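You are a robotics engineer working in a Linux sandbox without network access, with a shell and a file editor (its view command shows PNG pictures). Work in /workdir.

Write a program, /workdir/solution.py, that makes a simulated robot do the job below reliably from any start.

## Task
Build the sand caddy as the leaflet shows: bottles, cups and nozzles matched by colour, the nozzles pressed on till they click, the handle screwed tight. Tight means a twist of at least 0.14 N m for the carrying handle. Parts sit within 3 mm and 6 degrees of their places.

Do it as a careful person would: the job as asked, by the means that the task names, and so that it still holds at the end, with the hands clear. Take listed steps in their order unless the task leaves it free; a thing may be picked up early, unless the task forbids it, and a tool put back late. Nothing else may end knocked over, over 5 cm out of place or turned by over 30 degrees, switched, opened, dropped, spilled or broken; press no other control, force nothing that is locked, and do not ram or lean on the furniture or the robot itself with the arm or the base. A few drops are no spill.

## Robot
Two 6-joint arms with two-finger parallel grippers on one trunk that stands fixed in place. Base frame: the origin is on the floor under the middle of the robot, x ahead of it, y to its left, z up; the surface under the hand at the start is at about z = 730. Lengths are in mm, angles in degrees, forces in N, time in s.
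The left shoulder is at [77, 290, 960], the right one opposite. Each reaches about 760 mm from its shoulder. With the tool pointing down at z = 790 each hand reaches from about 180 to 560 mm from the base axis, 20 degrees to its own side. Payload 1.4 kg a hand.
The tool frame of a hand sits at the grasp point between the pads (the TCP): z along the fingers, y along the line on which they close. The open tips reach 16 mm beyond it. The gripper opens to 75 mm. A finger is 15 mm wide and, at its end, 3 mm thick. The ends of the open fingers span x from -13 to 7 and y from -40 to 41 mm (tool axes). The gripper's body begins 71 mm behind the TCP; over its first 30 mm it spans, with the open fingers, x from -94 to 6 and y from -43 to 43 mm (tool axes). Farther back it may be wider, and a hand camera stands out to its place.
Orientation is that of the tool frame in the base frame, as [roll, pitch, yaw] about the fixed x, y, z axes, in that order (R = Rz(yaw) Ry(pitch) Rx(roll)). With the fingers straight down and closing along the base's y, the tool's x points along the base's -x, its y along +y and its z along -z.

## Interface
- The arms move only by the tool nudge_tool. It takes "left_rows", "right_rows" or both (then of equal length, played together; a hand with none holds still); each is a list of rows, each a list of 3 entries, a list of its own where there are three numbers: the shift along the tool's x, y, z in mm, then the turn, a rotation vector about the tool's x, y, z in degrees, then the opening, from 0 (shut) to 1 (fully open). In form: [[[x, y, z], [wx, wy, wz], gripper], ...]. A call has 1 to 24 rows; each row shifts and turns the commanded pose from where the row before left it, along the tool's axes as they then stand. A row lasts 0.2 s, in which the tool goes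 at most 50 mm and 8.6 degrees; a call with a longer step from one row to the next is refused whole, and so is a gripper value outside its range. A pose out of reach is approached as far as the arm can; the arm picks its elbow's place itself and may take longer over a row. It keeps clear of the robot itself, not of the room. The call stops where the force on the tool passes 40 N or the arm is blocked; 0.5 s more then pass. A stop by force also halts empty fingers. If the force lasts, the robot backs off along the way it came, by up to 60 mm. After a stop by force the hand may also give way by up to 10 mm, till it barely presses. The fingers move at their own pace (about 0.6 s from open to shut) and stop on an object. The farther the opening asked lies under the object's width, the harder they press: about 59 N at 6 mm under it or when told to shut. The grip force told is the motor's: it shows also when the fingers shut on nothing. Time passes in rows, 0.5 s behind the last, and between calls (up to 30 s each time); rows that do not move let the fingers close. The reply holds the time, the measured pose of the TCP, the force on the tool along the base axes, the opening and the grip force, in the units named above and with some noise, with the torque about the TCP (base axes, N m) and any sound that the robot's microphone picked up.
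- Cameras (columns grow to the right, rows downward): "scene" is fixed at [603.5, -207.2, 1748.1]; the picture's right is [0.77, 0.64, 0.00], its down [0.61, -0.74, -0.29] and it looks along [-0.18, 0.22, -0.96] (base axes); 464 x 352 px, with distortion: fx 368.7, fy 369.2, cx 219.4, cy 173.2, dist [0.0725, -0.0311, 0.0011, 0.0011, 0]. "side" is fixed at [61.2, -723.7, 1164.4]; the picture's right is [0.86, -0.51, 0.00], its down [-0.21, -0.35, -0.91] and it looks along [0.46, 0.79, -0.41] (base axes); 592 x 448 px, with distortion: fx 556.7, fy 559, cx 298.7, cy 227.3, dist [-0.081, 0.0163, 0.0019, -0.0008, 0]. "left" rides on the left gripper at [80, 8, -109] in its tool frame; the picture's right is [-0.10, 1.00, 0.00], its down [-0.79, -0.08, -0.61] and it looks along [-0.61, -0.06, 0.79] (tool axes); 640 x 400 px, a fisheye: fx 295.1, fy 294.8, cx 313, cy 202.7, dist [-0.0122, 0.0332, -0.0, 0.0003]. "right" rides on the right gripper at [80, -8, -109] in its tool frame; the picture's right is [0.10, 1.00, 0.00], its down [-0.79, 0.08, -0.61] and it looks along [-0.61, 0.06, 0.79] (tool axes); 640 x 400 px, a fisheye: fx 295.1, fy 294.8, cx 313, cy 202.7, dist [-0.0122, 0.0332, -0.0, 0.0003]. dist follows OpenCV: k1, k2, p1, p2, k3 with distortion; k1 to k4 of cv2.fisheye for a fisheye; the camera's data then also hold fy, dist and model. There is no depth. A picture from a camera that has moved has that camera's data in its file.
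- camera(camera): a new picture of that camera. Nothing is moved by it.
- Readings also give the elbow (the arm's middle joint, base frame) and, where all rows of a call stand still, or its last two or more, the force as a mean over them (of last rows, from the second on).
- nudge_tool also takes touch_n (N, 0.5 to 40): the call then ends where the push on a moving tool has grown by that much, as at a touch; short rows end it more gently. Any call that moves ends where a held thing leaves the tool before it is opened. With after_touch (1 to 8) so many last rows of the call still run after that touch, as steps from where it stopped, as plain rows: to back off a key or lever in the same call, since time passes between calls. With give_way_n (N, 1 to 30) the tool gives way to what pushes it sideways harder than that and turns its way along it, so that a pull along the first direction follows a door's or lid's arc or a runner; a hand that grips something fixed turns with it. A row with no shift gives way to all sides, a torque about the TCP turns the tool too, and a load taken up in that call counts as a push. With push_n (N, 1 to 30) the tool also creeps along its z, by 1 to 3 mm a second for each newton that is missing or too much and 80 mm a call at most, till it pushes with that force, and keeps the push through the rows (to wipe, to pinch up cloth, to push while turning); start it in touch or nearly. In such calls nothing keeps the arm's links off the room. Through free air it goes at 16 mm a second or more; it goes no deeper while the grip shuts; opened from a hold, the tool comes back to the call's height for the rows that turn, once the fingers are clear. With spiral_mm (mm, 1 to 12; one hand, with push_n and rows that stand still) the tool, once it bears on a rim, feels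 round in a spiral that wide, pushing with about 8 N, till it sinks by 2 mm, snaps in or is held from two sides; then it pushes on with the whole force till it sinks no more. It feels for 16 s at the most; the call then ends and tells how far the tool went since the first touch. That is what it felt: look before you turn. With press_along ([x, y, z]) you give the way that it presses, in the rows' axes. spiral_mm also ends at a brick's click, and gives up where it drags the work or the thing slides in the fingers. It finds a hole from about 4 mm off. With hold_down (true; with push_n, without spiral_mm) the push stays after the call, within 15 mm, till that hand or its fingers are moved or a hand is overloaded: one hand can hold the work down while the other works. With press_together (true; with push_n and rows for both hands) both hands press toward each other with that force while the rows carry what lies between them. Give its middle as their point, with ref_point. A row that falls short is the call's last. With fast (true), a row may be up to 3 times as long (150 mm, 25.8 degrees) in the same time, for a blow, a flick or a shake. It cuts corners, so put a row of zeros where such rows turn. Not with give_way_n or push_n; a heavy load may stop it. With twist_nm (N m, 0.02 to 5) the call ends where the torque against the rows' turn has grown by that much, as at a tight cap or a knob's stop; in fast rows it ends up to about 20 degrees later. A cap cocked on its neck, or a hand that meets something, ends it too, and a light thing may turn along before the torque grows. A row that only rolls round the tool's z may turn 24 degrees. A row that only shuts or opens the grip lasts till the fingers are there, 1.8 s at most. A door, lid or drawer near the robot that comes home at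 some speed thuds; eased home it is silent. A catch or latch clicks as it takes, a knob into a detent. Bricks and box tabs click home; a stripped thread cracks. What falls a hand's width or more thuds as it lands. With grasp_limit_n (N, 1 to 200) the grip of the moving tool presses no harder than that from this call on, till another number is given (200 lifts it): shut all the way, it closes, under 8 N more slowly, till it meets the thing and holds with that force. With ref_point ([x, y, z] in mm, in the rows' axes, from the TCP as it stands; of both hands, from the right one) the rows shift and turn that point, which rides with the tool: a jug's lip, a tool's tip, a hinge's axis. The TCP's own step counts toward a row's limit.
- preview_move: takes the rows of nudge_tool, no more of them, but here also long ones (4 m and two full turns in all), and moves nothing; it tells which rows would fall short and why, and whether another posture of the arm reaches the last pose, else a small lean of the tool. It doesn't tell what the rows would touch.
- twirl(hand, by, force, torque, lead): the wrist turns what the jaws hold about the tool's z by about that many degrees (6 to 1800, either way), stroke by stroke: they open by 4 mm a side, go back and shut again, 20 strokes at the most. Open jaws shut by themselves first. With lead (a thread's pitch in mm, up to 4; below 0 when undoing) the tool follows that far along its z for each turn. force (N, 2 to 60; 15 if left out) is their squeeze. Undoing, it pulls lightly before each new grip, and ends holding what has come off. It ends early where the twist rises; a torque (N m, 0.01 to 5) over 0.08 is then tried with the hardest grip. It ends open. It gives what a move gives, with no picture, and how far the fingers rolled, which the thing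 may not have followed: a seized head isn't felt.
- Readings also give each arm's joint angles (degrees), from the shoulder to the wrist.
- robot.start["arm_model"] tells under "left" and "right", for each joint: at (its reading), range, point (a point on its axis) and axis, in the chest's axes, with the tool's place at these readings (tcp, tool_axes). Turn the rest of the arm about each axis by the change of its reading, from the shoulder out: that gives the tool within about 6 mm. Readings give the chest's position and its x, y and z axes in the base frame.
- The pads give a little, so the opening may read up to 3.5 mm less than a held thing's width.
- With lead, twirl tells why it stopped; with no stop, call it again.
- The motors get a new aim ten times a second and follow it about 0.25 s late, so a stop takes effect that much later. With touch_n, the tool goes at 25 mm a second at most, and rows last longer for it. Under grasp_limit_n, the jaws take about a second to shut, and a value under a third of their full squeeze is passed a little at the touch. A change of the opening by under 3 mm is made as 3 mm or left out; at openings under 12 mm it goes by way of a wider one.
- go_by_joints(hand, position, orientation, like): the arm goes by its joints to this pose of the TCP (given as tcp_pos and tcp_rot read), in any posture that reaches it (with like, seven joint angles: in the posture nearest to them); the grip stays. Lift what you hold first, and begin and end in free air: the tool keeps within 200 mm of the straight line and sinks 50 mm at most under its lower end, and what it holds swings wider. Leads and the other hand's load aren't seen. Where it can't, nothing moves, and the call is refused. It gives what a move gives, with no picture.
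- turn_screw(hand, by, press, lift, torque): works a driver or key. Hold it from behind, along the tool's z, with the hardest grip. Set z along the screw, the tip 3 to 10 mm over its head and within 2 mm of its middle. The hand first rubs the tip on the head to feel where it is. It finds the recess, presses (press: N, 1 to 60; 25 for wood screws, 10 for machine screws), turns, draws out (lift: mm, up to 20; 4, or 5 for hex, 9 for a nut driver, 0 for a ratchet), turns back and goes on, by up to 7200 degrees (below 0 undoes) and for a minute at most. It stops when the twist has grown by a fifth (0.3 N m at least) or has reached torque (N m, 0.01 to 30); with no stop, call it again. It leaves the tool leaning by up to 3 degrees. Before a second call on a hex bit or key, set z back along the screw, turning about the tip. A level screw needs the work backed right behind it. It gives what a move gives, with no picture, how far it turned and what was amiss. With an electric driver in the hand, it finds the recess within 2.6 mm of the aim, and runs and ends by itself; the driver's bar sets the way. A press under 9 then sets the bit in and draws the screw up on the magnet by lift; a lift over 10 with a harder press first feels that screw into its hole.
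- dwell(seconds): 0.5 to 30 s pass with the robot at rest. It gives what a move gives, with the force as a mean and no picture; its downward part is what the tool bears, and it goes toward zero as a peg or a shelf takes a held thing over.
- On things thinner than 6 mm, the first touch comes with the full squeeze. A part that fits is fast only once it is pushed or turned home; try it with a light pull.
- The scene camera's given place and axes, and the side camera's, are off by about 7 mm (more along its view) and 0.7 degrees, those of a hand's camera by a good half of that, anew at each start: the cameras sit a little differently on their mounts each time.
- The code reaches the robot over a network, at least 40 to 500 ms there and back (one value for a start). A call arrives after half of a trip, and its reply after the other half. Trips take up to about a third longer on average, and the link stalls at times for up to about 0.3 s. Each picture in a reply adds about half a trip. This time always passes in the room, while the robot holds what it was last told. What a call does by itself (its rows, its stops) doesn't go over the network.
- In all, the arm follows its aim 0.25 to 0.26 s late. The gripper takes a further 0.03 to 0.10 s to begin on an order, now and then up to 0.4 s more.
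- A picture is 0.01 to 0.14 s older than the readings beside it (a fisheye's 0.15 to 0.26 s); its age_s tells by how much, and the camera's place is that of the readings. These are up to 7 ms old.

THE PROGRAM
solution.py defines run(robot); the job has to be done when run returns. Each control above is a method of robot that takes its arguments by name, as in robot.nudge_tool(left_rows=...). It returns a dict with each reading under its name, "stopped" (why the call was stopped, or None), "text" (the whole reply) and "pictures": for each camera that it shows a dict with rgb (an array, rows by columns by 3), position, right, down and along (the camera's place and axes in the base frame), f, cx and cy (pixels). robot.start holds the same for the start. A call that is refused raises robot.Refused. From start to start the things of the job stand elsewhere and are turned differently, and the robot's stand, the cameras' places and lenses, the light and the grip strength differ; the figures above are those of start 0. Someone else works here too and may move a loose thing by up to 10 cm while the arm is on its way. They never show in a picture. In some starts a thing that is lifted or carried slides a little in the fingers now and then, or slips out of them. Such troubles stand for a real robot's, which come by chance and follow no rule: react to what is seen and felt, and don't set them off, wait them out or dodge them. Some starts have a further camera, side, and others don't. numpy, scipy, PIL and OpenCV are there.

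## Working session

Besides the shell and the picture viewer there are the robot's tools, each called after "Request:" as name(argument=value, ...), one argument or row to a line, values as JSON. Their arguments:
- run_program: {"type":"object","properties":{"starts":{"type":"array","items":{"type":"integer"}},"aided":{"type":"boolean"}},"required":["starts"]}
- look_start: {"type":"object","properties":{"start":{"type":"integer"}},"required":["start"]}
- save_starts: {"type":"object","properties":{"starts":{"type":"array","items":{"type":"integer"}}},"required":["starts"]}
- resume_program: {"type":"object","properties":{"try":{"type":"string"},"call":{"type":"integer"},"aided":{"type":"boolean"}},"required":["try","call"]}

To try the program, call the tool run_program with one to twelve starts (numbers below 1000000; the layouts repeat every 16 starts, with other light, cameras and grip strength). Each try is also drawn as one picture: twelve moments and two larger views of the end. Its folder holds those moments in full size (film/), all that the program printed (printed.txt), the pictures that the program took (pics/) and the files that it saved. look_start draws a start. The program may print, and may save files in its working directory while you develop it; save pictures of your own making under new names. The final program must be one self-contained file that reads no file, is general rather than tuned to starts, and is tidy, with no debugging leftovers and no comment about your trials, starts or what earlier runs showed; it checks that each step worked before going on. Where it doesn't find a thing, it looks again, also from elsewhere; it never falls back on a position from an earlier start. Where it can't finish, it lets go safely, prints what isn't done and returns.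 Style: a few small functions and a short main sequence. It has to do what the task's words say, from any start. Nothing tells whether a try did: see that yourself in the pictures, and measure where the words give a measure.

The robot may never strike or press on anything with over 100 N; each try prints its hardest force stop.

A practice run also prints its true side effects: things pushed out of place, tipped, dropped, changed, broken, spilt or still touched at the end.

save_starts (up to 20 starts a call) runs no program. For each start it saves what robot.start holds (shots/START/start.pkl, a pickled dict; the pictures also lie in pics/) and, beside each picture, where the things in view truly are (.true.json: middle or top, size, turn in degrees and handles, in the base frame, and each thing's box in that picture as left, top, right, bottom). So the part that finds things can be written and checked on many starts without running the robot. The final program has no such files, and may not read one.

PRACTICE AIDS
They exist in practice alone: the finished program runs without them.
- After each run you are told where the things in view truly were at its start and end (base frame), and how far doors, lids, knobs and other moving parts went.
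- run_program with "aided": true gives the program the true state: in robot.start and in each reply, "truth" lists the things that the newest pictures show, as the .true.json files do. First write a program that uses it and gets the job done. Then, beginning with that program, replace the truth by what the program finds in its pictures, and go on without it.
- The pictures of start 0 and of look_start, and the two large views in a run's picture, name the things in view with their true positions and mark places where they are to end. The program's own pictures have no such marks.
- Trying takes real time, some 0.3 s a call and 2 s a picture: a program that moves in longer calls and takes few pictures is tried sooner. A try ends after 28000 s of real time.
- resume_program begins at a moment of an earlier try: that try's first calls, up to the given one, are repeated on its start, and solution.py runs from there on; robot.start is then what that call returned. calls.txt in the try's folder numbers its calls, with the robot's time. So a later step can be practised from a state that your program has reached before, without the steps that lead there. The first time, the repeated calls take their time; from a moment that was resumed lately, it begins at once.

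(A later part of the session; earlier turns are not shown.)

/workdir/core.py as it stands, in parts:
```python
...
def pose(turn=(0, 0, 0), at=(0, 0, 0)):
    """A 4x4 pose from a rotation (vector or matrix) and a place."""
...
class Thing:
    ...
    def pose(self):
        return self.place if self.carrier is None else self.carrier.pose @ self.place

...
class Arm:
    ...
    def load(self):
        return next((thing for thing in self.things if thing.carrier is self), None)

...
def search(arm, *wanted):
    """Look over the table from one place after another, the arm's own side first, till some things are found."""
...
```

```bash
cd /workdir && for s in 101 3 6 9; do echo == $s; grep -n -E "PLAN|MOVER|DRAW|PRINT|!!|PLACED" runs/034_start$s/dev.txt | grep -v snap | cut -c1-210 | head -42; done
```

```text
== 101
1:PLAN {'blue bottle': array([-31.92,  45.99,   0.  ]), 'green nozzle': array([-14.43, -50.5 ,   0.  ])}
17:DRAW call 23 right from [443.27 -51.96 730.  ] to [310.   -28.58 730.  ] true ([443.0, -34.0, 747.0], -80.0, 0, [730.0, 764.0])
24:DRAWN call 53 at [317.99 -29.27 730.  ] true ([317.0, -20.0, 747.0], -80.0, 0, [730.0, 764.0])
92:PLACED purple bottle call 116 t 174.3 ([290.0, 30.0, 782.0], -100.0, 0, [744.0, 821.0]) base ([317.0, -20.0, 747.0], -80.0, 0, [730.0, 764.0])
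93:MOVER away to [278.08  17.41 730.  ]
94:DRAW call 116 left from [318.05 -28.7  730.  ] to [278.08  17.41 730.  ] true ([317.0, -20.0, 747.0], -80.0, 0, [730.0, 764.0])
146:MOVER failed the foot could not be drawn near
147:MOVER done; est [318.12 -29.79 730.  ] true ([316.0, -20.0, 747.0], -80.0, 0, [730.0, 764.0])
188:PLACED blue bottle call 299 t 376.7 ([355.0, 21.0, 782.0], 77.0, 0, [744.0, 821.0]) base ([316.0, -20.0, 747.0], -80.0, 0, [730.0, 764.0])
224:PLACED green bottle call 330 t 418.6 ([366.0, -44.0, 782.0], -132.0, 0, [744.0, 821.0]) base ([316.0, -20.0, 747.0], -80.0, 0, [730.0, 764.0])
263:PLACED yellow bottle call 366 t 469.0 ([310.0, -76.0, 782.0], -126.0, 0, [744.0, 821.0]) base ([316.0, -20.0, 747.0], -80.0, 0, [730.0, 764.0])
298:PLACED red bottle call 399 t 513.2 ([261.0, -29.0, 782.0], 159.0, 0, [744.0, 821.0]) base ([316.0, -20.0, 747.0], -80.0, 0, [730.0, 764.0])
335:PLACED purple nozzle call 433 t 564.6 ([291.0, 29.0, 827.0], -44.0, 0, [812.0, 843.0]) base ([291.0, 29.0, 782.0], -98.0, 0, [744.0, 821.0])
376:PLACED blue nozzle call 468 t 611.9 ([355.0, 21.0, 827.0], -58.0, 0, [812.0, 843.0]) base ([355.0, 21.0, 782.0], 77.0, 0, [744.0, 821.0])
377:MOVER away to [295.57 -79.07 730.  ]
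378:DRAW call 468 right from [316.73 -28.52 730.  ] to [295.57 -79.07 730.  ] true ([316.0, -20.0, 747.0], -80.0, 0, [730.0, 764.0])
407:MOVER failed the foot could not be drawn near
408:MOVER done; est [316.8  -34.04 730.  ] true ([316.0, -25.0, 747.0], -79.0, 0, [730.0, 764.0])
449:PLACED green nozzle call 570 t 732.5 ([366.0, -48.0, 827.0], -61.0, 0, [812.0, 843.0]) base ([366.0, -48.0, 782.0], -131.0, 0, [744.0, 821.0])
496:PRINT Trying again: the yellow nozzle doesn't go in
514:   !! 634 nudge_tool stopped in row 11 (right hand): the held thing left the tool; the commanded pose is now the measured one ['heard: thud', 'stopped in row 11 (right hand): the held thing left the tool; t
515:PRINT Trying again: the yellow nozzle has slipped out of the fingers
580:PRINT Trying again: the yellow nozzle is nowhere to be seen
644:PRINT Trying again: the yellow nozzle is nowhere to be seen
707:PRINT Trying again: the yellow nozzle is nowhere to be seen
770:PRINT Trying again: the yellow nozzle is nowhere to be seen
771:PRINT Stopped: the yellow nozzle could not be put on. Not put on: yellow nozzle, red nozzle, handle.
== 3
1:PLAN {'yellow bottle': array([-46.17, -41.11,   0.  ]), 'green nozzle': array([-24.6 , -75.42,   0.  ])}
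16:DRAW call 22 left from [493.33  48.92 730.  ] to [310.   26.9 730. ] true ([491.0, 37.0, 747.0], -93.0, 0, [730.0, 764.0])
23:DRAWN call 58 at [315.65  28.56 730.  ] true ([314.0, 22.0, 747.0], -88.0, 0, [730.0, 764.0])
88:PLACED purple bottle call 117 t 159.1 ([294.0, 75.0, 782.0], -106.0, 0, [744.0, 821.0]) base ([314.0, 22.0, 747.0], -88.0, 0, [730.0, 764.0])
127:PLACED blue bottle call 152 t 203.6 ([357.0, 57.0, 782.0], 102.0, 0, [744.0, 821.0]) base ([314.0, 22.0, 747.0], -88.0, 0, [730.0, 764.0])
166:PLACED green bottle call 187 t 247.2 ([360.0, -9.0, 782.0], -139.0, 0, [744.0, 821.0]) base ([314.0, 22.0, 747.0], -88.0, 0, [730.0, 764.0])
167:MOVER away to [263.83 -14.2  730.  ]
168:DRAW call 187 left from [315.78  27.59 730.  ] to [263.83 -14.2  730.  ] true ([314.0, 22.0, 747.0], -88.0, 0, [730.0, 764.0])
186:DRAWN call 262 at [277.49  -7.29 730.  ] true ([275.0, -12.0, 747.0], -118.0, 0, [730.0, 764.0])
187:MOVER done; est [277.49  -7.29 730.  ] true ([275.0, -12.0, 747.0], -118.0, 0, [730.0, 764.0])
205:PRINT Trying again: the foot has been moved
212:DRAW call 289 left from [277.6   -6.79 730.  ] to [310.   26.9 730. ] true ([275.0, -12.0, 747.0], -118.0, 0, [730.0, 764.0])
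221:DRAWN call 317 at [300.51  10.22 730.  ] true ([298.0, 4.0, 747.0], -108.0, 0, [730.0, 764.0])
254:PLACED yellow bottle call 347 t 434.7 ([265.0, -41.0, 782.0], -38.0, 0, [744.0, 821.0]) base ([298.0, 4.0, 747.0], -108.0, 0, [730.0, 764.0])
291:PLACED red bottle call 383 t 484.5 ([244.0, 22.0, 782.0], 71.0, 0, [744.0, 821.0]) base ([298.0, 4.0, 747.0], -108.0, 0, [730.0, 764.0])
329:PLACED purple nozzle call 417 t 537.4 ([298.0, 59.0, 827.0], -52.0, 0, [812.0, 843.0]) base ([298.0, 59.0, 782.0], -126.0, 0, [744.0, 821.0])
370:PLACED blue nozzle call 452 t 581.2 ([351.0, 22.0, 827.0], -74.0, 0, [812.0, 843.0]) base ([351.0, 22.0, 782.0], 71.0, 0, [744.0, 821.0])
371:MOVER away to [285.4  -48.52 730.  ]
372:DRAW call 452 right from [300.74   9.56 730.  ] to [285.4  -48.52 730.  ] true ([298.0, 4.0, 747.0], -108.0, 0, [730.0, 764.0])
401:MOVER failed the foot could not be drawn near
402:MOVER done; est [299.94   8.64 730.  ] true ([298.0, 2.0, 747.0], -107.0, 0, [730.0, 764.0])
444:PLACED green nozzle call 553 t 709.5 ([332.0, -43.0, 827.0], -70.0, 0, [812.0, 843.0]) base ([332.0, -43.0, 782.0], -128.0, 0, [744.0, 821.0])
494:PRINT Trying again: the yellow nozzle doesn't go in
547:PRINT Trying again: the yellow nozzle doesn't go in
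597:PRINT Trying again: the yellow nozzle doesn't go in
656:PRINT Trying again: the yellow nozzle doesn't go in
713:PRINT Trying again: the yellow nozzle doesn't go in
765:PRINT Trying again: the yellow nozzle doesn't go in
772:PRINT Stopped: the yellow nozzle could not be put on. Not put on: yellow nozzle, red nozzle, handle.
== 6
1:PLAN {'blue bottle': array([-41.78, -36.83,   0.  ]), 'handle': array([-32.75,  72.25,   0.  ])}
16:DRAW call 22 left from [462.42  29.84 730.  ] to [310.    16.41 730.  ] true ([461.0, 25.0, 747.0], -76.0, 0, [730.0, 764.0])
25:DRAWN call 58 at [315.14  17.92 730.  ] true ([314.0, 10.0, 747.0], -77.0, 0, [730.0, 764.0])
90:PLACED purple bottle call 119 t 176.8 ([285.0, 59.0, 782.0], -108.0, 0, [744.0, 821.0]) base ([314.0, 10.0, 747.0], -77.0, 0, [730.0, 764.0])
91:MOVER away to [268.22 -20.42 730.  ]
92:DRAW call 119 left from [315.2   17.74 730.  ] to [268.22 -20.42 730.  ] true ([314.0, 10.0, 747.0], -77.0, 0, [730.0, 764.0])
139:MOVER failed the foot could not be drawn near
140:MOVER done; est [308.14  12.   730.  ] true ([307.0, 4.0, 747.0], -71.0, 0, [730.0, 764.0])
182:PLACED blue bottle call 289 t 379.1 ([339.0, 50.0, 782.0], -108.0, 0, [744.0, 821.0]) base ([307.0, 4.0, 747.0], -71.0, 0, [730.0, 764.0])
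222:PLACED green bottle call 324 t 428.7 ([361.0, -11.0, 782.0], -138.0, 0, [744.0, 821.0]) base ([307.0, 4.0, 747.0], -71.0, 0, [730.0, 764.0])
260:PLACED yellow bottle call 358 t 480.3 ([309.0, -51.0, 782.0], -114.0, 0, [744.0, 821.0]) base ([307.0, 4.0, 747.0], -71.0, 0, [730.0, 764.0])
293:PLACED red bottle call 389 t 523.8 ([254.0, -13.0, 782.0], 171.0, 0, [744.0, 821.0]) base ([307.0, 4.0, 747.0], -71.0, 0, [730.0, 764.0])
332:PLACED purple nozzle call 423 t 576.0 ([273.0, 49.0, 827.0], -56.0, 0, [812.0, 843.0]) base ([273.0, 49.0, 782.0], -103.0, 0, [744.0, 821.0])
369:PLACED blue nozzle call 454 t 619.6 ([340.0, 50.0, 827.0], -56.0, 0, [812.0, 843.0]) base ([340.0, 50.0, 782.0], -108.0, 0, [744.0, 821.0])
406:PLACED green nozzle call 487 t 663.6 ([361.0, -11.0, 827.0], -77.0, 0, [812.0, 843.0]) base ([361.0, -11.0, 782.0], -138.0, 0, [744.0, 821.0])
453:PLACED yellow nozzle call 527 t 719.6 ([308.0, -51.0, 827.0], -49.0, 0, [812.0, 843.0]) base ([308.0, -51.0, 782.0], -115.0, 0, [744.0, 821.0])
515:PLACED red nozzle call 579 t 790.5 ([254.0, -14.0, 827.0], -69.0, 0, [812.0, 843.0]) base ([254.0, -14.0, 782.0], 171.0, 0, [744.0, 821.0])
516:MOVER away to [277.25  88.66 730.  ]
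517:DRAW call 579 right from [307.42  12.42 730.  ] to [277.25  88.66 730.  ] true ([307.0, 4.0, 747.0], -71.0, 0, [730.0, 764.0])
523:   !! 605 nudge_tool None ["right hand out of reach, approached as far as the arm can: row 2 (row 2: the arm would meet the robot's body; short by 12.0 mm and 3.0 degrees)"]
524:   !! 620 nudge_tool stopped in row 2 (right hand): the arm was blocked; the commanded pose is now the measured one ["right hand out of reach, approached as far as the arm can: row 1 (row 1: the arm would m
569:MOVER failed the foot could not be drawn near
570:MOVER done; est [289.08  44.82 730.  ] true ([288.0, 36.0, 747.0], -73.0, 0, [730.0, 764.0])
588:PRINT Trying again: the foot has been moved
595:DRAW call 764 left from [289.43  44.69 730.  ] to [310.    16.41 730.  ] true ([288.0, 36.0, 747.0], -73.0, 0, [730.0, 764.0])
602:   !! 801 nudge_tool stopped in row 3 (left hand): the arm was blocked; the commanded pose is now the measured one ['stopped in row 3 (left hand): the arm was blocked; the commanded pose is now the measured
603:   !! 816 nudge_tool stopped in row 3 (left hand): the arm was blocked; the commanded pose is now the measured one ['stopped in row 3 (left hand): the arm was blocked; the commanded pose is now the measured
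612:   !! 865 nudge_tool stopped in row 3 (left hand): the arm was blocked; the commanded pose is now the measured one ['stopped in row 3 (left hand): the arm was blocked; the commanded pose is now the measured
613:   !! 880 nudge_tool stopped in row 3 (left hand): the arm was blocked; the commanded pose is now the measured one ['stopped in row 3 (left hand): the arm was blocked; the commanded pose is now the measured
622:   !! 919 nudge_tool stopped in row 3 (left hand): the arm was blocked; the commanded pose is now the measured one ['stopped in row 3 (left hand): the arm was blocked; the commanded pose is now the measured
623:   !! 934 nudge_tool stopped in row 3 (left hand): the arm was blocked; the commanded pose is now the measured one ['stopped in row 3 (left hand): the arm was blocked; the commanded pose is now the measured
624:   !! 949 nudge_tool stopped in row 3 (left hand): the arm was blocked; the commanded pose is now the measured one ['stopped in row 3 (left hand): the arm was blocked; the commanded pose is now the measured
634:   !! 996 preview_move None ['left hand would fall short: row 1 (row 1: joint 4 at its end (1 is at the shoulder); short by 105.0 mm and 24.0 degrees; no clear posture reaches the last pose from here; it do
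641:   !! 1024 nudge_tool stopped in row 3 (left hand): the arm was blocked; the commanded pose is now the measured one ['stopped in row 3 (left hand): the arm was blocked; the commanded pose is now the measure
642:   !! 1050 preview_move None ['left hand would fall short: row 1 (row 1: joint 4 at its end (1 is at the shoulder); short by 99.0 mm and 23.0 degrees; no clear posture reaches the last pose from here; it do
649:   !! 1092 nudge_tool stopped in row 3 (left hand): the arm was blocked; the commanded pose is now the measured one ['stopped in row 3 (left hand): the arm was blocked; the commanded pose is now the measure
650:   !! 1107 nudge_tool stopped in row 3 (left hand): the arm was blocked; the commanded pose is now the measured one ['stopped in row 3 (left hand): the arm was blocked; the commanded pose is now the measure
654:PRINT Trying again: the foot could not be drawn near
655:DRAW call 1118 left from [291.42  42.54 730.  ] to [310.    16.41 730.  ] true ([290.0, 34.0, 747.0], -74.0, 0, [730.0, 764.0])
659:   !! 1154 nudge_tool stopped in row 3 (left hand): the arm was blocked; the commanded pose is now the measured one ['stopped in row 3 (left hand): the arm was blocked; the commanded pose is now the measure
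660:   !! 1169 nudge_tool stopped in row 3 (left hand): the arm was blocked; the commanded pose is now the measured one ['stopped in row 3 (left hand): the arm was blocked; the commanded pose is now the measure
669:   !! 1206 nudge_tool stopped in row 3 (left hand): the arm was blocked; the commanded pose is now the measured one ['stopped in row 3 (left hand): the arm was blocked; the commanded pose is now the measure
== 9
1:PLAN {'blue bottle': array([-53.62,  -7.18,   0.  ]), 'handle': array([-51.72,  21.74,   0.  ])}
17:DRAW call 23 right from [454.11 -42.75 730.  ] to [310.   -23.51 730.  ] true ([448.0, -19.0, 747.0], -60.0, 0, [730.0, 764.0])
24:DRAWN call 55 at [317.1  -23.54 730.  ] true ([312.0, -2.0, 747.0], -59.0, 0, [730.0, 764.0])
91:PLACED purple bottle call 114 t 177.9 ([271.0, 35.0, 782.0], -106.0, 0, [744.0, 821.0]) base ([312.0, -2.0, 747.0], -59.0, 0, [730.0, 764.0])
92:MOVER away to [256.38 -30.69 730.  ]
93:DRAW call 114 left from [315.89 -23.89 730.  ] to [256.38 -30.69 730.  ] true ([312.0, -2.0, 747.0], -59.0, 0, [730.0, 764.0])
138:MOVER failed the foot could not be drawn near
139:MOVER done; est [318.06 -24.   730.  ] true ([312.0, -2.0, 747.0], -59.0, 0, [730.0, 764.0])
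185:PLACED blue bottle call 234 t 340.8 ([334.0, 51.0, 782.0], 47.0, 0, [744.0, 821.0]) base ([312.0, -2.0, 747.0], -59.0, 0, [730.0, 764.0])
222:PLACED green bottle call 266 t 385.3 ([368.0, -6.0, 782.0], -133.0, 0, [744.0, 821.0]) base ([312.0, -2.0, 747.0], -59.0, 0, [730.0, 764.0])
322:PLACED yellow bottle call 350 t 496.8 ([325.0, -55.0, 782.0], -108.0, 0, [744.0, 821.0]) base ([312.0, -2.0, 747.0], -59.0, 0, [730.0, 764.0])
358:PLACED red bottle call 383 t 543.0 ([264.0, -30.0, 782.0], 156.0, 0, [744.0, 821.0]) base ([312.0, -2.0, 747.0], -59.0, 0, [730.0, 764.0])
401:PLACED purple nozzle call 422 t 602.9 ([271.0, 35.0, 827.0], -45.0, 0, [812.0, 843.0]) base ([271.0, 35.0, 782.0], -109.0, 0, [744.0, 821.0])
452:PLACED blue nozzle call 465 t 661.7 ([334.0, 50.0, 827.0], -59.0, 0, [812.0, 843.0]) base ([334.0, 50.0, 782.0], 47.0, 0, [744.0, 821.0])
493:PLACED green nozzle call 500 t 708.2 ([368.0, -6.0, 827.0], -61.0, 0, [812.0, 843.0]) base ([368.0, -6.0, 782.0], -133.0, 0, [744.0, 821.0])
541:PLACED yellow nozzle call 541 t 764.2 ([325.0, -56.0, 827.0], -37.0, 0, [812.0, 843.0]) base ([325.0, -56.0, 782.0], -107.0, 0, [744.0, 821.0])
580:PLACED red nozzle call 576 t 811.5 ([264.0, -31.0, 827.0], -80.0, 0, [812.0, 843.0]) base ([264.0, -31.0, 782.0], 156.0, 0, [744.0, 821.0])
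581:MOVER away to [258.28  -1.78 730.  ]
582:DRAW call 576 right from [317.68 -25.23 730.  ] to [258.28  -1.78 730.  ] true ([312.0, -2.0, 747.0], -59.0, 0, [730.0, 764.0])
628:MOVER failed the foot could not be drawn near
629:MOVER done; est [318.48 -24.79 730.  ] true ([312.0, -2.0, 747.0], -59.0, 0, [730.0, 764.0])
705:PLACED handle call 814 t 1160.1 ([312.0, -2.0, 829.0], -31.0, 0, [750.0, 907.0]) base ([312.0, -2.0, 747.0], -59.0, 0, [730.0, 764.0])
706:PRINT The sand caddy is built.
```

```bash
cd /workdir && sed -n 94,146p runs/034_start101/dev.txt | cut -c1-200; echo; sed -n 378,408p runs/034_start101/dev.txt | cut -c1-200; sed -n 117,150p runs/034_start101/calls.txt | tr '\n' ';'
```

```text
DRAW call 116 left from [318.05 -28.7  730.  ] to [278.08  17.41 730.  ] true ([317.0, -20.0, 747.0], -80.0, 0, [730.0, 764.0])
   glide call 118 t 177.0 to [294.98  23.2  852.  ] miss [ 1.47  1.78 -2.44] dq [-0.25  0.16  0.39 -0.5   0.2  -0.1 ] lead [ 0.38 -0.37  0.04  0.14  0.17  0.14] trim [-0.06 -0.05  0.06  0.04 -0.07 -0.
   fit 34 call 120 purple bottle:0.75 foot:0.96 moved [ 0.51 -0.84 -0.28 -0.19 -0.06] pass [0.02 0.04 0.1 ] 0.1s
   glide call 121 t 180.2 to [294.15  23.8  802.  ] miss [-1.07  2.33 -1.24] dq [-0.   -0.11  0.51 -0.16  0.15 -0.05] lead [ 0.4   0.87  0.18 -0.32 -0.09  0.28] trim [-0.04 -0.03  0.04  0.02 -0.04 -0.
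   glide call 122 t 181.3 to [294.15  23.8  802.  ] miss [-1.03  2.15 -1.52] dq [-0.    0.03  0.37 -0.06  0.12 -0.05] lead [ 0.4   0.83 -0.6  -0.1  -0.3   0.33] trim [-0.03 -0.03  0.03  0.02 -0.04 -0.
   glide call 123 t 182.4 to [294.15  23.8  802.  ] miss [-0.01  0.2  -1.  ] dq [ 0.05  0.2  -0.05 -0.01  0.12 -0.05] lead [ 0.35  0.55 -0.63 -0.04 -0.47  0.39] trim [-0.03 -0.03 -0.15  0.02 -0.1   0.
   glide call 137 t 195.2 to [289.22  25.25 868.52] miss [ 0.59 -1.34  1.51] dq [ 0.07  0.16 -0.58  0.42  0.03 -0.07] lead [ 0.   -1.02 -0.14  0.09 -0.39  0.05] trim [-0.02 -0.06 -0.07  0.01 -0.08  0.
   glide call 138 t 197.5 to [268.28  31.51 960.  ] miss [-0.48 -0.86  2.98] dq [ 0.12 -0.33 -0.27  0.17  0.01  0.26] lead [ 0.26  0.7  -0.4   0.33 -0.51 -0.45] trim [-0.   -0.02 -0.02  0.   -0.02  0.
   fit 35 call 140 foot:0.96 moved [ 1.56 -1.13 -0.77] pass [ 0.02 -0.    0.1 ] 0.1s
   glide call 142 t 201.8 to [294.53  22.62 852.  ] miss [-1.4  -0.37 -3.39] dq [ 0.16  0.15  0.65 -0.88 -0.12  0.08] lead [-0.36  0.65 -0.    0.38 -0.21 -0.31] trim [-0. -0. -0.  0. -0.  0.]
   fit 36 call 144 purple bottle:0.69 foot:0.95 moved [-0.25  1.17 -0.85  1.08 -0.09] pass [-0.17 -0.01 -0.32] 0.1s
   glide call 145 t 205.1 to [294.13  22.61 802.  ] miss [-1.34  2.61 -2.22] dq [-0.13 -0.06  0.71 -0.42 -0.15 -0.05] lead [-0.23  0.85 -0.06 -0.08  0.08 -0.2 ] trim [-0. -0. -0.  0. -0.  0.]
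   glide call 146 t 206.2 to [294.13  22.61 802.  ] miss [-0.67  1.79 -1.43] dq [-0.13  0.03  0.35 -0.15 -0.12 -0.05] lead [ 0.01  0.82 -0.79  0.33  0.29 -0.09] trim [-0. -0. -0.  0. -0.  0.]
   glide call 147 t 207.4 to [294.13  22.61 802.  ] miss [ 1.42 -0.58  0.7 ] dq [-0.13  0.17 -0.47  0.33 -0.01 -0.05] lead [ 0.22  0.58 -0.27  0.03  0.34  0.  ] trim [ 0.06 -0.   -0.    0.    0.06  0.
   glide call 148 t 208.5 to [294.13  22.61 802.  ] miss [ 1.29 -0.39  0.6 ] dq [-0.13  0.14 -0.39  0.28 -0.01 -0.05] lead [ 0.41  0.12  0.56 -0.45  0.35  0.1 ] trim [ 0.13 -0.09 -0.    0.    0.06  0.
   glide call 162 t 221.2 to [289.06  26.61 869.34] miss [-1.    0.83 -0.37] dq [ 0.07 -0.05  0.14  0.12  0.03  0.04] lead [-0.08 -0.83 -0.69  0.31 -0.41 -0.07] trim [ 0.1  -0.08  0.1  -0.07  0.03  0.
   glide call 163 t 223.6 to [267.53  32.33 960.  ] miss [-0.2   0.34  2.84] dq [-0.03 -0.52 -0.01  0.1   0.03  0.23] lead [ 0.44  0.95 -0.61  0.38 -0.52 -0.53] trim [ 0.03 -0.02  0.03 -0.02  0.01  0.
   fit 37 call 165 foot:0.94 moved [ 1.12 -0.81 -0.81] pass [ 0.   -0.    0.01] 0.1s
   glide call 167 t 227.9 to [294.88  21.56 852.  ] miss [-1.28  1.08 -2.87] dq [ 0.02  0.18  0.46 -0.36 -0.12  0.01] lead [-0.21  0.62  0.2  -0.15 -0.25 -0.27] trim [ 0.01 -0.    0.01 -0.    0.    0.
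   fit 38 call 169 purple bottle:0.74 foot:0.96 moved [-0.07 -0.17 -1.04  0.91 -0.15] pass [-0.13  0.02 -0.15] 0.1s
   glide call 170 t 231.1 to [294.02  22.71 802.  ] miss [-1.69  2.83 -1.86] dq [-0.1  -0.06  0.61 -0.17 -0.14 -0.09] lead [-0.02  0.86  0.05 -0.34  0.04 -0.08] trim [ 0. -0.  0. -0.  0.  0.]
   glide call 171 t 232.2 to [294.02  22.71 802.  ] miss [-0.95  1.75 -1.31] dq [-0.1  -0.05  0.44 -0.21 -0.14 -0.07] lead [ 0.13  0.9  -0.8   0.06  0.27  0.05] trim [ 0. -0.  0. -0.  0.  0.]
   glide call 172 t 233.3 to [294.02  22.71 802.  ] miss [ 0.94 -0.06 -0.29] dq [ 0.03  0.14 -0.14 -0.01  0.29 -0.07] lead [ 0.15  0.76 -0.69  0.21  0.04  0.16] trim [ 0.05  0.02 -0.21  0.1   0.07  0.
   glide call 186 t 246.1 to [289.02  26.04 868.66] miss [-0.11 -0.04  0.08] dq [-0.02 -0.02  0.    0.01 -0.09 -0.05] lead [ 0.06 -0.77 -0.76  0.54 -0.36  0.02] trim [ 0.03  0.01 -0.11  0.05  0.04  0.
   glide call 187 t 248.5 to [267.    31.97 960.  ] miss [-0.71  0.64  1.23] dq [ 0.12 -0.29  0.07  0.14  0.21  0.19] lead [ 0.28  0.81 -0.75  0.37 -0.7  -0.42] trim [ 0.01  0.   -0.03  0.01  0.01  0.
   fit 39 call 189 foot:0.96 moved [ 1.3  -0.92 -0.87] pass [ 0.01 -0.    0.05] 0.1s
   glide call 191 t 252.8 to [294.88  21.56 852.  ] miss [-3.08 -0.24 -1.01] dq [ 0.26  0.01  0.23  0.04 -0.32  0.16] lead [-0.47  0.79  0.42 -0.54 -0.3  -0.38] trim [ 0.    0.   -0.01  0.    0.    0.
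   fit 40 call 193 purple bottle:0.75 foot:0.96 moved [-0.13 -0.1  -0.75  1.01 -0.07] pass [-0.13 -0.01 -0.2 ] 0.1s
   glide call 194 t 256.2 to [294.32  22.71 802.  ] miss [-1.17  1.33 -1.11] dq [-0.12  0.03  0.27 -0.03 -0.32 -0.02] lead [-0.34  0.77  0.38 -0.47  0.33 -0.37] trim [ 0.  0. -0.  0.  0.  0.]
   glide call 195 t 257.3 to [294.32  22.71 802.  ] miss [-0.49  1.96 -1.59] dq [-0.12  0.15  0.2   0.03  0.   -0.02] lead [-0.1   0.57 -0.15 -0.46  0.4  -0.33] trim [ 0.  0. -0.  0.  0.  0.]
   glide call 196 t 258.4 to [294.32  22.71 802.  ] miss [ 1.65 -0.88 -0.46] dq [-0.12  0.19 -0.16 -0.25  0.   -0.15] lead [ 0.1   0.1  -0.13 -0.21  0.4  -0.16] trim [ 0.06 -0.07 -0.1   0.    0.    0.
   glide call 197 t 259.5 to [294.32  22.71 802.  ] miss [ 1.5  -0.66 -0.76] dq [-0.12  0.18 -0.07 -0.34  0.   -0.15] lead [ 0.28 -0.33  0.08  0.35  0.39  0.12] trim [ 0.11 -0.17 -0.1   0.    0.    0.
   glide call 198 t 260.6 to [294.32  22.71 802.  ] miss [-0.49  0.4  -0.43] dq [ 0.05  0.15 -0.13  0.25  0.   -0.15] lead [ 0.28 -0.64  0.25  0.22  0.39  0.35] trim [ 0.17 -0.25 -0.1   0.17  0.    0.
   glide call 212 t 273.9 to [287.94  26.94 869.78] miss [ 0.18 -1.35  2.3 ] dq [ 0.11 -0.11 -0.41  0.33  0.03  0.06] lead [-0.11 -0.85 -0.26  0.26 -0.37 -0.15] trim [ 0.08 -0.16 -0.02  0.08 -0.    0.
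   glide call 213 t 276.1 to [267.98  31.89 960.  ] miss [ 0.   -2.7   2.44] dq [ 0.29  0.4  -1.06  0.57  0.13  0.23] lead [ 0.11  0.16  0.4  -0.05 -0.62 -0.56] trim [ 0.02 -0.05 -0.    0.02 -0.    0.
   fit 41 call 215 foot:0.95 moved [ 1.3  -0.73 -0.8 ] pass [ 0.01 -0.    0.04] 0.1s
   glide call 217 t 280.4 to [294.83  22.1  852.  ] miss [-0.85 -0.65 -0.77] dq [ 0.1   0.32 -0.27  0.24 -0.17 -0.04] lead [-0.31  0.47  0.91 -0.73 -0.4  -0.23] trim [ 0.01 -0.01 -0.    0.01 -0.    0.
   fit 42 call 219 purple bottle:0.75 foot:0.96 moved [-0.17  0.18 -0.65  0.78 -0.05] pass [-0.12 -0.   -0.21] 0.1s
   glide call 220 t 283.8 to [294.42  22.74 802.  ] miss [-1.64  1.39 -1.63] dq [ 0.02  0.18  0.16  0.11 -0.18 -0.13] lead [-0.33  0.61  0.49 -0.61  0.    0.01] trim [ 0.   -0.01 -0.    0.   -0.    0.
   glide call 221 t 284.9 to [294.42  22.74 802.  ] miss [-0.63  0.92 -1.91] dq [ 0.02  0.17  0.27 -0.27  0.01 -0.11] lead [-0.35  0.13 -0.01 -0.32  0.12  0.19] trim [ 0.   -0.01 -0.    0.   -0.    0.
   glide call 222 t 286.0 to [294.42  22.74 802.  ] miss [-0.49  0.71 -1.71] dq [ 0.02  0.19  0.18 -0.2   0.02 -0.06] lead [-0.37 -0.27 -0.44  0.15  0.08  0.3 ] trim [-0.01 -0.09 -0.13  0.   -0.    0.
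   glide call 236 t 298.8 to [288.65  27.61 868.81] miss [ 0.7  -1.22  2.03] dq [ 0.02  0.12 -0.66  0.55 -0.   -0.01] lead [ 0.04 -1.01 -0.11  0.   -0.43 -0.01] trim [-0.01 -0.09 -0.11  0.05 -0.01  0.
   glide call 237 t 301.2 to [268.12  32.62 960.  ] miss [-0.62 -0.32  1.75] dq [ 0.11 -0.31 -0.02  0.03  0.03  0.16] lead [ 0.28  0.83 -0.66  0.48 -0.53 -0.37] trim [-0.   -0.02 -0.03  0.01 -0.    0.
   fit 43 call 239 foot:0.96 moved [ 1.19 -0.95 -0.86] pass [ 0.01 -0.    0.07] 0.1s
   glide call 241 t 305.4 to [294.96  21.85 852.  ] miss [-1.28  0.17 -0.99] dq [ 0.07 -0.26  0.62 -0.57 -0.14  0.19] lead [-0.27  1.05  0.02  0.07 -0.17 -0.35] trim [-0.   -0.01 -0.01  0.   -0.    0.
   fit 44 call 243 purple bottle:0.73 foot:0.97 moved [ 0.31 -0.2  -0.95  0.83 -0.08] pass [-0.14  0.02 -0.25] 0.1s
   glide call 244 t 308.9 to [293.75  22.87 802.  ] miss [-1.87  2.8  -1.6 ] dq [-0.1  -0.28  0.89 -0.45 -0.16  0.04] lead [-0.07  1.07 -0.24 -0.05  0.14 -0.39] trim [-0. -0. -0.  0. -0.  0.]
   glide call 245 t 310.0 to [293.75  22.87 802.  ] miss [-1.3   1.78 -1.69] dq [-0.04  0.01  0.44 -0.2  -0.08  0.02] lead [ 0.03  0.97 -0.98  0.42  0.31 -0.42] trim [-0. -0. -0.  0. -0.  0.]
   glide call 246 t 311.1 to [293.75  22.87 802.  ] miss [-0.27  0.37 -1.03] dq [-0.04  0.17  0.02 -0.03 -0.08 -0.02] lead [ 0.08  0.76 -0.85  0.47  0.41 -0.4 ] trim [-0. -0. -0.  0. -0.  0.]
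   glide call 260 t 323.8 to [288.67  26.8  868.54] miss [-0.51 -0.13  2.54] dq [ 0.09 -0.16 -0.43  0.71  0.03  0.05] lead [-0.03 -0.68 -0.22 -0.2  -0.51 -0.06] trim [ 0.01 -0.04 -0.    0.    0.02  0.
   glide call 261 t 326.2 to [268.16  32.36 960.  ] miss [0.65 0.41 1.63] dq [-0.19 -0.2  -0.12  0.13 -0.03  0.28] lead [ 0.58  0.68 -0.53  0.37 -0.49 -0.59] trim [ 0.   -0.01 -0.    0.    0.01  0.  ]
   fit 45 call 263 foot:0.96 moved [ 1.28 -0.87 -0.82] pass [ 0.02 -0.    0.08] 0.1s
MOVER failed the foot could not be drawn near

DRAW call 468 right from [316.73 -28.52 730.  ] to [295.57 -79.07 730.  ] true ([316.0, -20.0, 747.0], -80.0, 0, [730.0, 764.0])
   glide call 470 t 616.1 to [305.96 -83.   852.  ] miss [-1.97  0.16 -0.9 ] dq [ 0.13 -0.07  0.32 -0.1  -0.16  0.19] lead [-0.49  0.79  0.33 -0.4   0.29 -0.32] trim [ 0.   -0.02 -0.01  0.    0.   -0.
   fit 82 call 472 yellow bottle:0.81 foot:0.87 moved [-0.08  0.9   0.62 -1.11 -0.01] pass [-0.03  0.14 -0.05] 0.1s
   glide call 473 t 619.5 to [306.75 -84.99 802.  ] miss [-1.6  -1.37 -1.15] dq [-0.06  0.04  0.26  0.04 -0.05  0.19] lead [-0.39  0.75  0.38 -0.54  0.38 -0.57] trim [ 0.   -0.01 -0.    0.    0.   -0.
   glide call 474 t 620.6 to [306.75 -84.99 802.  ] miss [-0.81 -1.88 -1.34] dq [-0.06  0.11  0.21  0.02  0.22  0.08] lead [-0.25  0.56 -0.15 -0.56  0.17 -0.62] trim [ 0.   -0.01 -0.    0.    0.   -0.
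   glide call 475 t 621.7 to [306.75 -84.99 802.  ] miss [ 0.34 -1.18 -1.04] dq [-0.06  0.09  0.16 -0.21  0.22 -0.14] lead [-0.13  0.27 -0.46 -0.35 -0.24 -0.46] trim [ 0.03 -0.06 -0.11  0.    0.   -0.
   glide call 497 t 641.0 to [ 228.86 -231.91  863.56] miss [1.02 0.45 0.89] dq [-0.07 -0.19 -0.14  0.   -0.02  0.05] lead [-0.08 -0.66 -0.59  0.49  0.18 -0.18] trim [ 0.03 -0.05 -0.08  0.   -0.05 -0.
   glide call 498 t 644.2 to [ 217.99 -209.23  960.  ] miss [-0.81  0.14  0.79] dq [-0.03 -0.63  0.25 -0.11 -0.23 -0.13] lead [-0.39 -0.18  0.39 -0.4  -0.31  0.59] trim [ 0.   -0.01 -0.01  0.   -0.01 
   fit 83 call 500 foot:0.91 moved [ 3.03 -4.46 -1.95] pass [-0.    0.01 -0.  ] 0.1s
   glide call 502 t 649.6 to [308.76 -90.7  852.  ] miss [-2.64  0.13 -2.32] dq [ 0.14 -0.14  0.78 -0.61 -0.28  0.19] lead [ 0.29  0.94 -0.13  0.11  0.25  0.28] trim [ 0. -0. -0.  0. -0. -0.]
   fit 84 call 504 yellow bottle:0.07 foot:0.93 moved [ 0.29 -0.18 -1.1   0.13  0.15] pass [-0.08 -0.09 -0.11] 0.1s
   glide call 505 t 653.5 to [262.99 -91.88 960.  ] miss [-1.24 -0.76  0.69] dq [-0.07 -0.35  0.24  0.08 -0.14  0.3 ] lead [ 0.49 -0.45  0.42  0.42  0.44 -0.55] trim [ 0. -0. -0.  0. -0. -0.]
   fit 85 call 507 foot:0.87 moved [ 1.59  1.95 -0.36] pass [ 0.01 -0.    0.02] 0.1s
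   glide call 509 t 657.8 to [307.67 -89.65 852.  ] miss [ 0.63  0.32 -0.64] dq [ 0.05  0.38 -0.37  0.21  0.05 -0.32] lead [-0.25  0.42  1.01 -0.71  0.41  0.32] trim [ 0. -0. -0.  0. -0. -0.]
   fit 86 call 511 yellow bottle:0.06 foot:0.90 moved [-0.14  0.22 -0.2  -0.46  0.11] pass [-0.05  0.02 -0.08] 0.1s
   glide call 512 t 661.6 to [262.07 -91.05 960.  ] miss [ 0.53  0.44 -0.37] dq [ 0.04  0.2  -0.14 -0.01  0.16  0.26] lead [ 0.38 -1.    0.79  0.51  0.1  -0.27] trim [ 0. -0. -0.  0. -0. -0.]
   fit 87 call 514 foot:0.86 moved [ 1.62  1.93 -0.34] pass [ 0.01 -0.    0.03] 0.1s
   glide call 516 t 665.9 to [307.6  -89.35 852.  ] miss [-2.14 -0.83 -1.76] dq [ 0.23 -0.16  0.67 -0.38  0.15 -0.29] lead [-0.43  0.96 -0.02 -0.11 -0.13  0.35] trim [ 0. -0. -0.  0. -0. -0.]
   fit 88 call 518 yellow bottle:0.06 foot:0.92 moved [-0.21  0.05 -0.64 -0.51  0.25] pass [-0.06 -0.   -0.01] 0.1s
   glide call 519 t 669.8 to [262.12 -90.79 960.  ] miss [-0.64  1.03  0.07] dq [ 0.2   0.2  -0.24  0.21  0.02  0.25] lead [ 0.22 -1.    0.89  0.3  -0.26 -0.25] trim [ 0. -0. -0.  0. -0. -0.]
   fit 89 call 521 foot:0.86 moved [ 1.77  2.19 -0.3 ] pass [ 0.01 -0.    0.01] 0.1s
   glide call 523 t 674.2 to [308.17 -90.27 852.  ] miss [-2.27 -0.9  -2.86] dq [ 0.06  0.09  0.59 -0.36 -0.15 -0.15] lead [-0.27  0.71  0.06 -0.14 -0.05  0.24] trim [ 0. -0. -0.  0. -0. -0.]
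   fit 90 call 525 yellow bottle:0.10 foot:0.92 moved [-0.14  0.   -0.76 -0.27  0.26] pass [-0.1  -0.03 -0.24] 0.1s
   glide call 526 t 678.1 to [262.54 -91.55 960.  ] miss [-2.41 -1.31  0.51] dq [ 0.03 -0.35  0.27  0.33 -0.08  0.31] lead [ 0.39 -0.46  0.38  0.17  0.1  -0.45] trim [ 0. -0. -0.  0. -0. -0.]
   fit 91 call 528 foot:0.87 moved [ 1.5   2.05 -0.03] pass [ 0.01 -0.    0.04] 0.1s
   glide call 530 t 682.3 to [308.32 -90.49 852.  ] miss [-0.81  1.18 -2.11] dq [ 0.22  0.66 -0.38  0.25 -0.1  -0.14] lead [-0.42  0.15  1.03 -0.75  0.28  0.07] trim [ 0. -0. -0.  0. -0. -0.]
   fit 92 call 532 yellow bottle:0.06 foot:0.91 moved [-0.25  0.07 -0.85  0.24  0.11] pass [-0.04 -0.08 -0.04] 0.1s
   glide call 533 t 686.2 to [262.6  -91.73 960.  ] miss [ 0.55 -2.46  0.1 ] dq [-0.41 -0.22  0.23  0.05  0.01 -0.06] lead [ 0.83 -0.58  0.42  0.45  0.26 -0.16] trim [ 0. -0. -0.  0. -0. -0.]
   fit 93 call 535 foot:0.87 moved [ 1.79  2.14 -0.29] pass [ 0. -0.  0.] 0.1s
MOVER failed the foot could not be drawn near
MOVER done; est [316.8  -34.04 730.  ] true ([316.0, -25.0, 747.0], -79.0, 0, [730.0, 764.0])
117 175.3 s preview_move;118 177.0 s nudge_tool;119 177.9 s nudge_tool;120 178.1 s camera;121 180.2 s nudge_tool;122 181.3 s nudge_tool;123 182.4 s nudge_tool;124 183.7 s nudge_tool;125 183.9 s preview_move;126 185.2 s nudge_tool;127 185.4 s preview_move;128 186.7 s nudge_tool;129 186.9 s preview_move;130 188.2 s nudge_tool;131 188.4 s preview_move;132 189.7 s nudge_tool;133 189.9 s preview_move;134 191.2 s nudge_tool;135 192.2 s go_by_joints;136 193.5 s nudge_tool;137 195.2 s nudge_tool;138 197.5 s nudge_tool;139 198.4 s nudge_tool;140 198.6 s camera;141 199.5 s preview_move;142 201.8 s nudge_tool;143 202.8 s nudge_tool;144 203.0 s camera;145 205.1 s nudge_tool;146 206.2 s nudge_tool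;147 207.4 s nudge_tool;148 208.5 s nudge_tool;149 209.8 s nudge_tool;150 210.0 s preview_move;
```

```bash
cd /workdir && cat > t44.py <<'EOF'
import pickle,glob,os,numpy as np,sys,core
from core import *
# jumps of things in the logged truth while no hand held them
for d in sorted(glob.glob('runs/0[23]*_start*')):
    fs=sorted(glob.glob(d+'/obs/*.pkl'),key=lambda f:int(os.path.basename(f)[:-4]))
    if len(fs)<25 or d.split('/')[1][:3] in('030','032','028','029','031','034'): continue
    last={}
    for f in fs:
        try: arm,pic,T=pickle.load(open(f,'rb'))
        except Exception as e: break
        for n,t in T.items():
            c=np.array(t['centre'])
            if n in last and 15<norm(c-last[n][0])<110 and abs(c[2]-last[n][0][2])<6 and c[2]<815 and last[n][0][2] in (747,772,768,749,812,737,738): print(d,os.path.basename(f),n,last[n],'->',c,t['yaw'],'hand',arm.pose[:3,3].round())
            last[n]=(c,t['yaw'])
EOF
timeout 550 python3 t44.py
```

```text
Traceback (most recent call last):
  File "/workdir/t44.py", line 14, in <module>
    last[n]=(c,t['yaw'])
               ~^^^^^^^
KeyError: 'yaw'
```

```bash
cd /workdir && sed -i "s/t\['yaw'\]/t.get('yaw')/g" t44.py && timeout 550 python3 t44.py
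```

```text
runs/021_start1 013.pkl caddy foot (array([526., -56., 747.]), 85.0) -> [457. -17. 747.] 83.0 hand [506. -85. 820.]
runs/021_start1 041.pkl caddy foot (array([454., -16., 747.]), 83.0) -> [366. -19. 747.] 69.0 hand [351. -71. 956.]
runs/021_start1 074.pkl caddy foot (array([366., -19., 747.]), 69.0) -> [316.   0. 747.] 74.0 hand [265. -75. 959.]
runs/025_start8 360.pkl red nozzle (array([ 487., -248.,  749.]), -89.0) -> [ 486. -182.  749.] -90.0 hand [ 499. -268.  795.]
```

```bash
cd /workdir && cat > t45.py <<'EOF'
import re,glob,collections,numpy as np,sys
S=collections.defaultdict(list)
for f in glob.glob(sys.argv[1]):
    for l in open(f):
        m=re.search(r'fit (\d+) call (\d+) (\w+) nozzle:([\d.]+) \w+ bottle:([\d.]+)',l)
        if m: S[m.group(3)].append((float(m.group(5)),f.split('/')[1],m.group(1)))
for k in sorted(S):
    v=sorted(S[k]); a=np.array([x[0] for x in v]); print(k,len(a),np.percentile(a,[0,5,25,50,75]).round(2),v[:4])
EOF
python3 t45.py 'runs/03[02]_start*/dev.txt';python3 t45.py 'runs/034_start[69]/dev.txt'; sed -n 222,322p runs/034_start9/dev.txt | grep -v -E "glide|push" | cut -c1-220
```

```text
blue 14 [0.53 0.57 0.62 0.67 0.7 ] [(0.53, '030_start1', '69'), (0.59, '030_start1', '70'), (0.6, '032_start11', '93'), (0.62, '032_start2', '95')]
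green 14 [0.6  0.61 0.64 0.7  0.72] [(0.6, '030_start1', '108'), (0.62, '032_start10', '110'), (0.62, '032_start11', '101'), (0.63, '032_start4', '104')]
purple 14 [0.49 0.55 0.62 0.7  0.73] [(0.49, '030_start1', '63'), (0.59, '032_start11', '85'), (0.61, '030_start1', '64'), (0.62, '032_start11', '86')]
red 19 [0.54 0.59 0.64 0.67 0.74] [(0.54, '030_start1', '123'), (0.6, '030_start1', '124'), (0.62, '032_start2', '111'), (0.62, '032_start2', '112')]
yellow 15 [0.67 0.68 0.72 0.74 0.78] [(0.67, '032_start4', '109'), (0.68, '032_start2', '106'), (0.7, '030_start1', '119'), (0.71, '032_start2', '107')]
blue 4 [0.65 0.65 0.66 0.66 0.68] [(0.65, '034_start6', '83'), (0.66, '034_start9', '84'), (0.67, '034_start9', '85'), (0.7, '034_start6', '82')]
green 4 [0.55 0.56 0.6  0.64 0.69] [(0.55, '034_start6', '88'), (0.61, '034_start6', '87'), (0.67, '034_start9', '92'), (0.75, '034_start9', '91')]
purple 4 [0.67 0.67 0.68 0.7  0.72] [(0.67, '034_start9', '76'), (0.68, '034_start6', '75'), (0.72, '034_start6', '76'), (0.73, '034_start9', '77')]
red 4 [0.64 0.64 0.66 0.7  0.76] [(0.64, '034_start6', '99'), (0.67, '034_start9', '103'), (0.73, '034_start6', '98'), (0.84, '034_start9', '102')]
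yellow 4 [0.66 0.67 0.72 0.76 0.77] [(0.66, '034_start6', '94'), (0.74, '034_start6', '93'), (0.77, '034_start9', '97'), (0.77, '034_start9', '98')]
PLACED green bottle call 266 t 385.3 ([368.0, -6.0, 782.0], -133.0, 0, [744.0, 821.0]) base ([312.0, -2.0, 747.0], -59.0, 0, [730.0, 764.0])
SAVED before_yellow_bottle call 266 t 385.3
PICK_UP yellow bottle call 266 left est (array([514.19, 331.79, 771.82]), 0) true ([511.0, 350.0, 772.0], -69.0, 0, [734.0, 811.0])
   fit 60 call 270 yellow bottle:0.77 moved [-0.91  0.94  0.04] pass [-0.03 -0.06  0.03] 0.1s
   fit 61 call 270 red bottle:0.82 moved [-0.59  0.87 -0.22] pass [-0.05 -0.06 -0.14] 0.1s
GRIP yellow bottle call 270 left est (array([513.28, 332.73, 771.86]), 0) true ([511.0, 350.0, 772.0], -69.0, 0, [734.0, 811.0])
   grip -> True call 276 est (array([513.3 , 332.41, 771.86]), 0) true ([511.0, 350.0, 773.0], -69.0, 0, [734.0, 811.0]) tool 4 11
   pick_up -> True call 277 est (array([509.52, 332.29, 794.42]), 1) true ([507.0, 350.0, 794.0], -69.0, 1, [755.0, 833.0]) tool 4 10
   fit 62 call 281 yellow bottle:0.76 foot:0.86 moved [-0.24  0.07  0.21 -0.03 -0.56 -0.06 -0.64 -0.02] pass [ 0.01  0.06 -0.05] 0.1s
   fit 63 call 284 yellow bottle:0.54 foot:0.81 moved [ 0.21  0.02 -0.02 -0.19 -0.3  -0.24  0.22 -0.04] pass [-0.06 -0.   -0.22] 0.1s
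   best of 7 (lean 165) 64 call 284 yellow bottle:0.65 foot:0.81 moved [-0.32 -0.32  0.68 -0.87 -8.08 -0.22  0.22 -0.02] pass [-0.06 -0.   -0.21] 0.2s
LOWER yellow bottle call 288 aim [ 0.   5.  17.4] at [-0.88  5.21 18.39] sunk -1.88 lean 0.2 F [-1.9  2.   5.9]
LOWER yellow bottle call 295 aim [ 0.   0.  17.4] at [-2.21 -0.08 15.94] sunk 0.63 lean 0.3 F [-0.3 -1.3  5.5]
LOWER yellow bottle call 302 aim [ 0.   0.  17.4] at [-0.45 -0.49 16.69] sunk 0.10 lean 0.2 F [-1.   0.7  4.1]
LOWER yellow bottle call 308 aim [ 1.3 -0.  17.4] at [-0.11  0.47 16.57] sunk 0.13 lean 0.2 F [-0.6  0.3  4.7]
LOWER yellow bottle call 314 aim [-1.3  0.  17.4] at [-0.54 -1.51 16.86] sunk 0.09 lean 0.5 F [-0.3 -0.3  3. ]
LOWER yellow bottle call 321 aim [-0.   1.3 17.4] at [ 0.76  2.05 16.4 ] sunk 0.18 lean 0.3 F [-0.9 -0.6  5.5]
LOWER yellow bottle call 325 aim [ 0.  -1.3 17.4] at [ 0.09 -3.71 16.83] sunk -0.42 lean 0.5 F [ 0.3 -0.7  6.6]
   fit 65 call 330 yellow bottle:0.82 foot:0.87 moved [ 2.28  0.36  0.83  0.75 -3.85  1.39 -0.12  0.19] pass [ 0.14 -0.08  0.2 ] 0.1s
   fit 66 call 333 yellow bottle:0.70 foot:0.82 moved [-0.33 -0.02  0.36 -0.15 -0.06 -1.69 -0.06 -0.08] pass [-0.15  0.11 -0.26] 0.1s
   best of 7 (lean 169) 67 call 333 yellow bottle:0.70 foot:0.82 moved [-0.34 -0.03  8.38 -0.18 -0.07 -1.69 -0.06 -0.08] pass [-0.15  0.11 -0.26] 0.2s
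LOWER yellow bottle call 338 aim [ 0.   5.  17.4] at [ 2.09  4.53 17.89] sunk -1.30 lean 0.4 F [-0.1  0.4  5.4]
LOWER yellow bottle call 345 aim [ 0.   0.  17.4] at [-0.94  0.8  12.04] sunk 5.36 lean 0.2 F [-0.2 -0.1  0. ]
   fit 68 call 350 yellow bottle:0.84 foot:0.82 moved [-0.34 -1.19  0.17 -0.44 -0.04] pass [0.05 0.03 0.1 ] 0.1s
PLACED yellow bottle call 350 t 496.8 ([325.0, -55.0, 782.0], -108.0, 0, [744.0, 821.0]) base ([312.0, -2.0, 747.0], -59.0, 0, [730.0, 764.0])
```

```bash
cd /workdir && python3 - <<'EOF'
import cv2,numpy as np
ims=[cv2.imread(f'runs/034_start9/fit/{n:03d}.jpg')[80:480,440:840] for n in (62,63,64,66)]
cv2.imwrite('pics/m.png',cv2.resize(np.hstack(ims),None,fx=1.1,fy=1.1))
EOF
grep -h -B1 "best of 7 " runs/03[024]_start*/dev.txt | grep -v '^--' | awk '{print}' | sed -E 's/pass.*//' | paste - - | sed -E 's/moved \[[^]]*\]//; s/ +/ /g' | awk '{print}' | python3 -c "
import sys,re
for l in sys.stdin:
    s=re.findall(r'(\w+ \w+|handle):([\d.]+)',l.split('best of')[0]); t=re.findall(r'(\w+ \w+|handle):([\d.]+)',l.split('best of')[1])
    if s and t and float(t[0][1])-float(s[0][1])>0.05: print(s[0],t[0],l.split('moved')[-1][:45])
"
```

```text
('green nozzle', '0.66') ('green nozzle', '0.75')  [ 7.54 -0.02 0.43 0. -0.14 0.01 -0.23 0.36 -
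('blue bottle', '0.56') ('blue bottle', '0.77')  [-3.75 -0.09 3.91 -0.16 11.09 0.55 0.1 -0.02
('blue bottle', '0.50') ('blue bottle', '0.69')  [ 0.48 0.23 0.48 0.21 -8.76 -0.36 0.14 -0.07
('yellow bottle', '0.49') ('yellow bottle', '0.72')  [-2.06 0.02 -7.15 -0.05 2.24 -0.22 0.15 0. ]
('red bottle', '0.48') ('red bottle', '0.84')  [ 2.17 -0.2 0.57 -1.6 -5.86 -0.02 -0.39 0.03
('yellow nozzle', '0.79') ('yellow nozzle', '0.86')  [ 7.2 0.44 0.96 -1.33 -0.83 -0.09 0.91 -0.17
('green bottle', '0.57') ('green bottle', '0.62')  [ 0.04 0.23 0.72 0.21 -8.47 -0.16 0.26 -0.02
('yellow bottle', '0.61') ('yellow bottle', '0.79')  [ 1.33 0.07 0.18 0.23 -9.09 -0.05 0.13 -0.07
('red bottle', '0.65') ('red bottle', '0.77')  [ 1.08 0.55 0.94 0.96 -10.28 0.21 0.85 -0.07
('green bottle', '0.50') ('green bottle', '0.65')  [ 0.56 0.04 0.74 -0.04 -9.24 -0.5 -0.04 -0.0
('red bottle', '0.57') ('red bottle', '0.75')  [-1.53 -0. 0.51 -0.15 -5.97 -0.34 0.5 -0.03]
('red bottle', '0.53') ('red bottle', '0.71')  [-1.68 -0.03 0.54 0.1 -5.83 -0.21 0.35 0.08]
('red bottle', '0.56') ('red bottle', '0.86')  [ 2.75 0.34 2.15 0.1 -5.94 0.72 -0.69 0.04] 
('blue bottle', '0.55') ('blue bottle', '0.72')  [ 0.56 -0.34 0.68 -0.95 -9.25 0.17 0.46 -0.1
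('blue bottle', '0.60') ('blue bottle', '0.66')  [ 2.52 0.29 0.13 0.52 -10.6 -0.35 0.1 -0.08]
('yellow bottle', '0.48') ('yellow bottle', '0.65')  [ 0.28 0.1 0.75 0.03 -8.83 -0.17 0.49 -0.05]
('yellow bottle', '0.48') ('yellow bottle', '0.55')  [-1.92 0.07 1.37 -0.09 -7.46 -0.07 0.15 -0.0
('blue bottle', '0.63') ('blue bottle', '0.68')  [ 0.71 -0.14 -0.74 0. -0.01 -0.29 0.56 -0.08
('purple bottle', '0.43') ('purple bottle', '0.58')  [ 2.53 0.28 -0.25 0.81 -12.63 0.3 -0.19 -0.0
('yellow bottle', '0.54') ('yellow bottle', '0.65')  [-0.32 -0.32 0.68 -0.87 -8.08 -0.22 0.22 -0.
```

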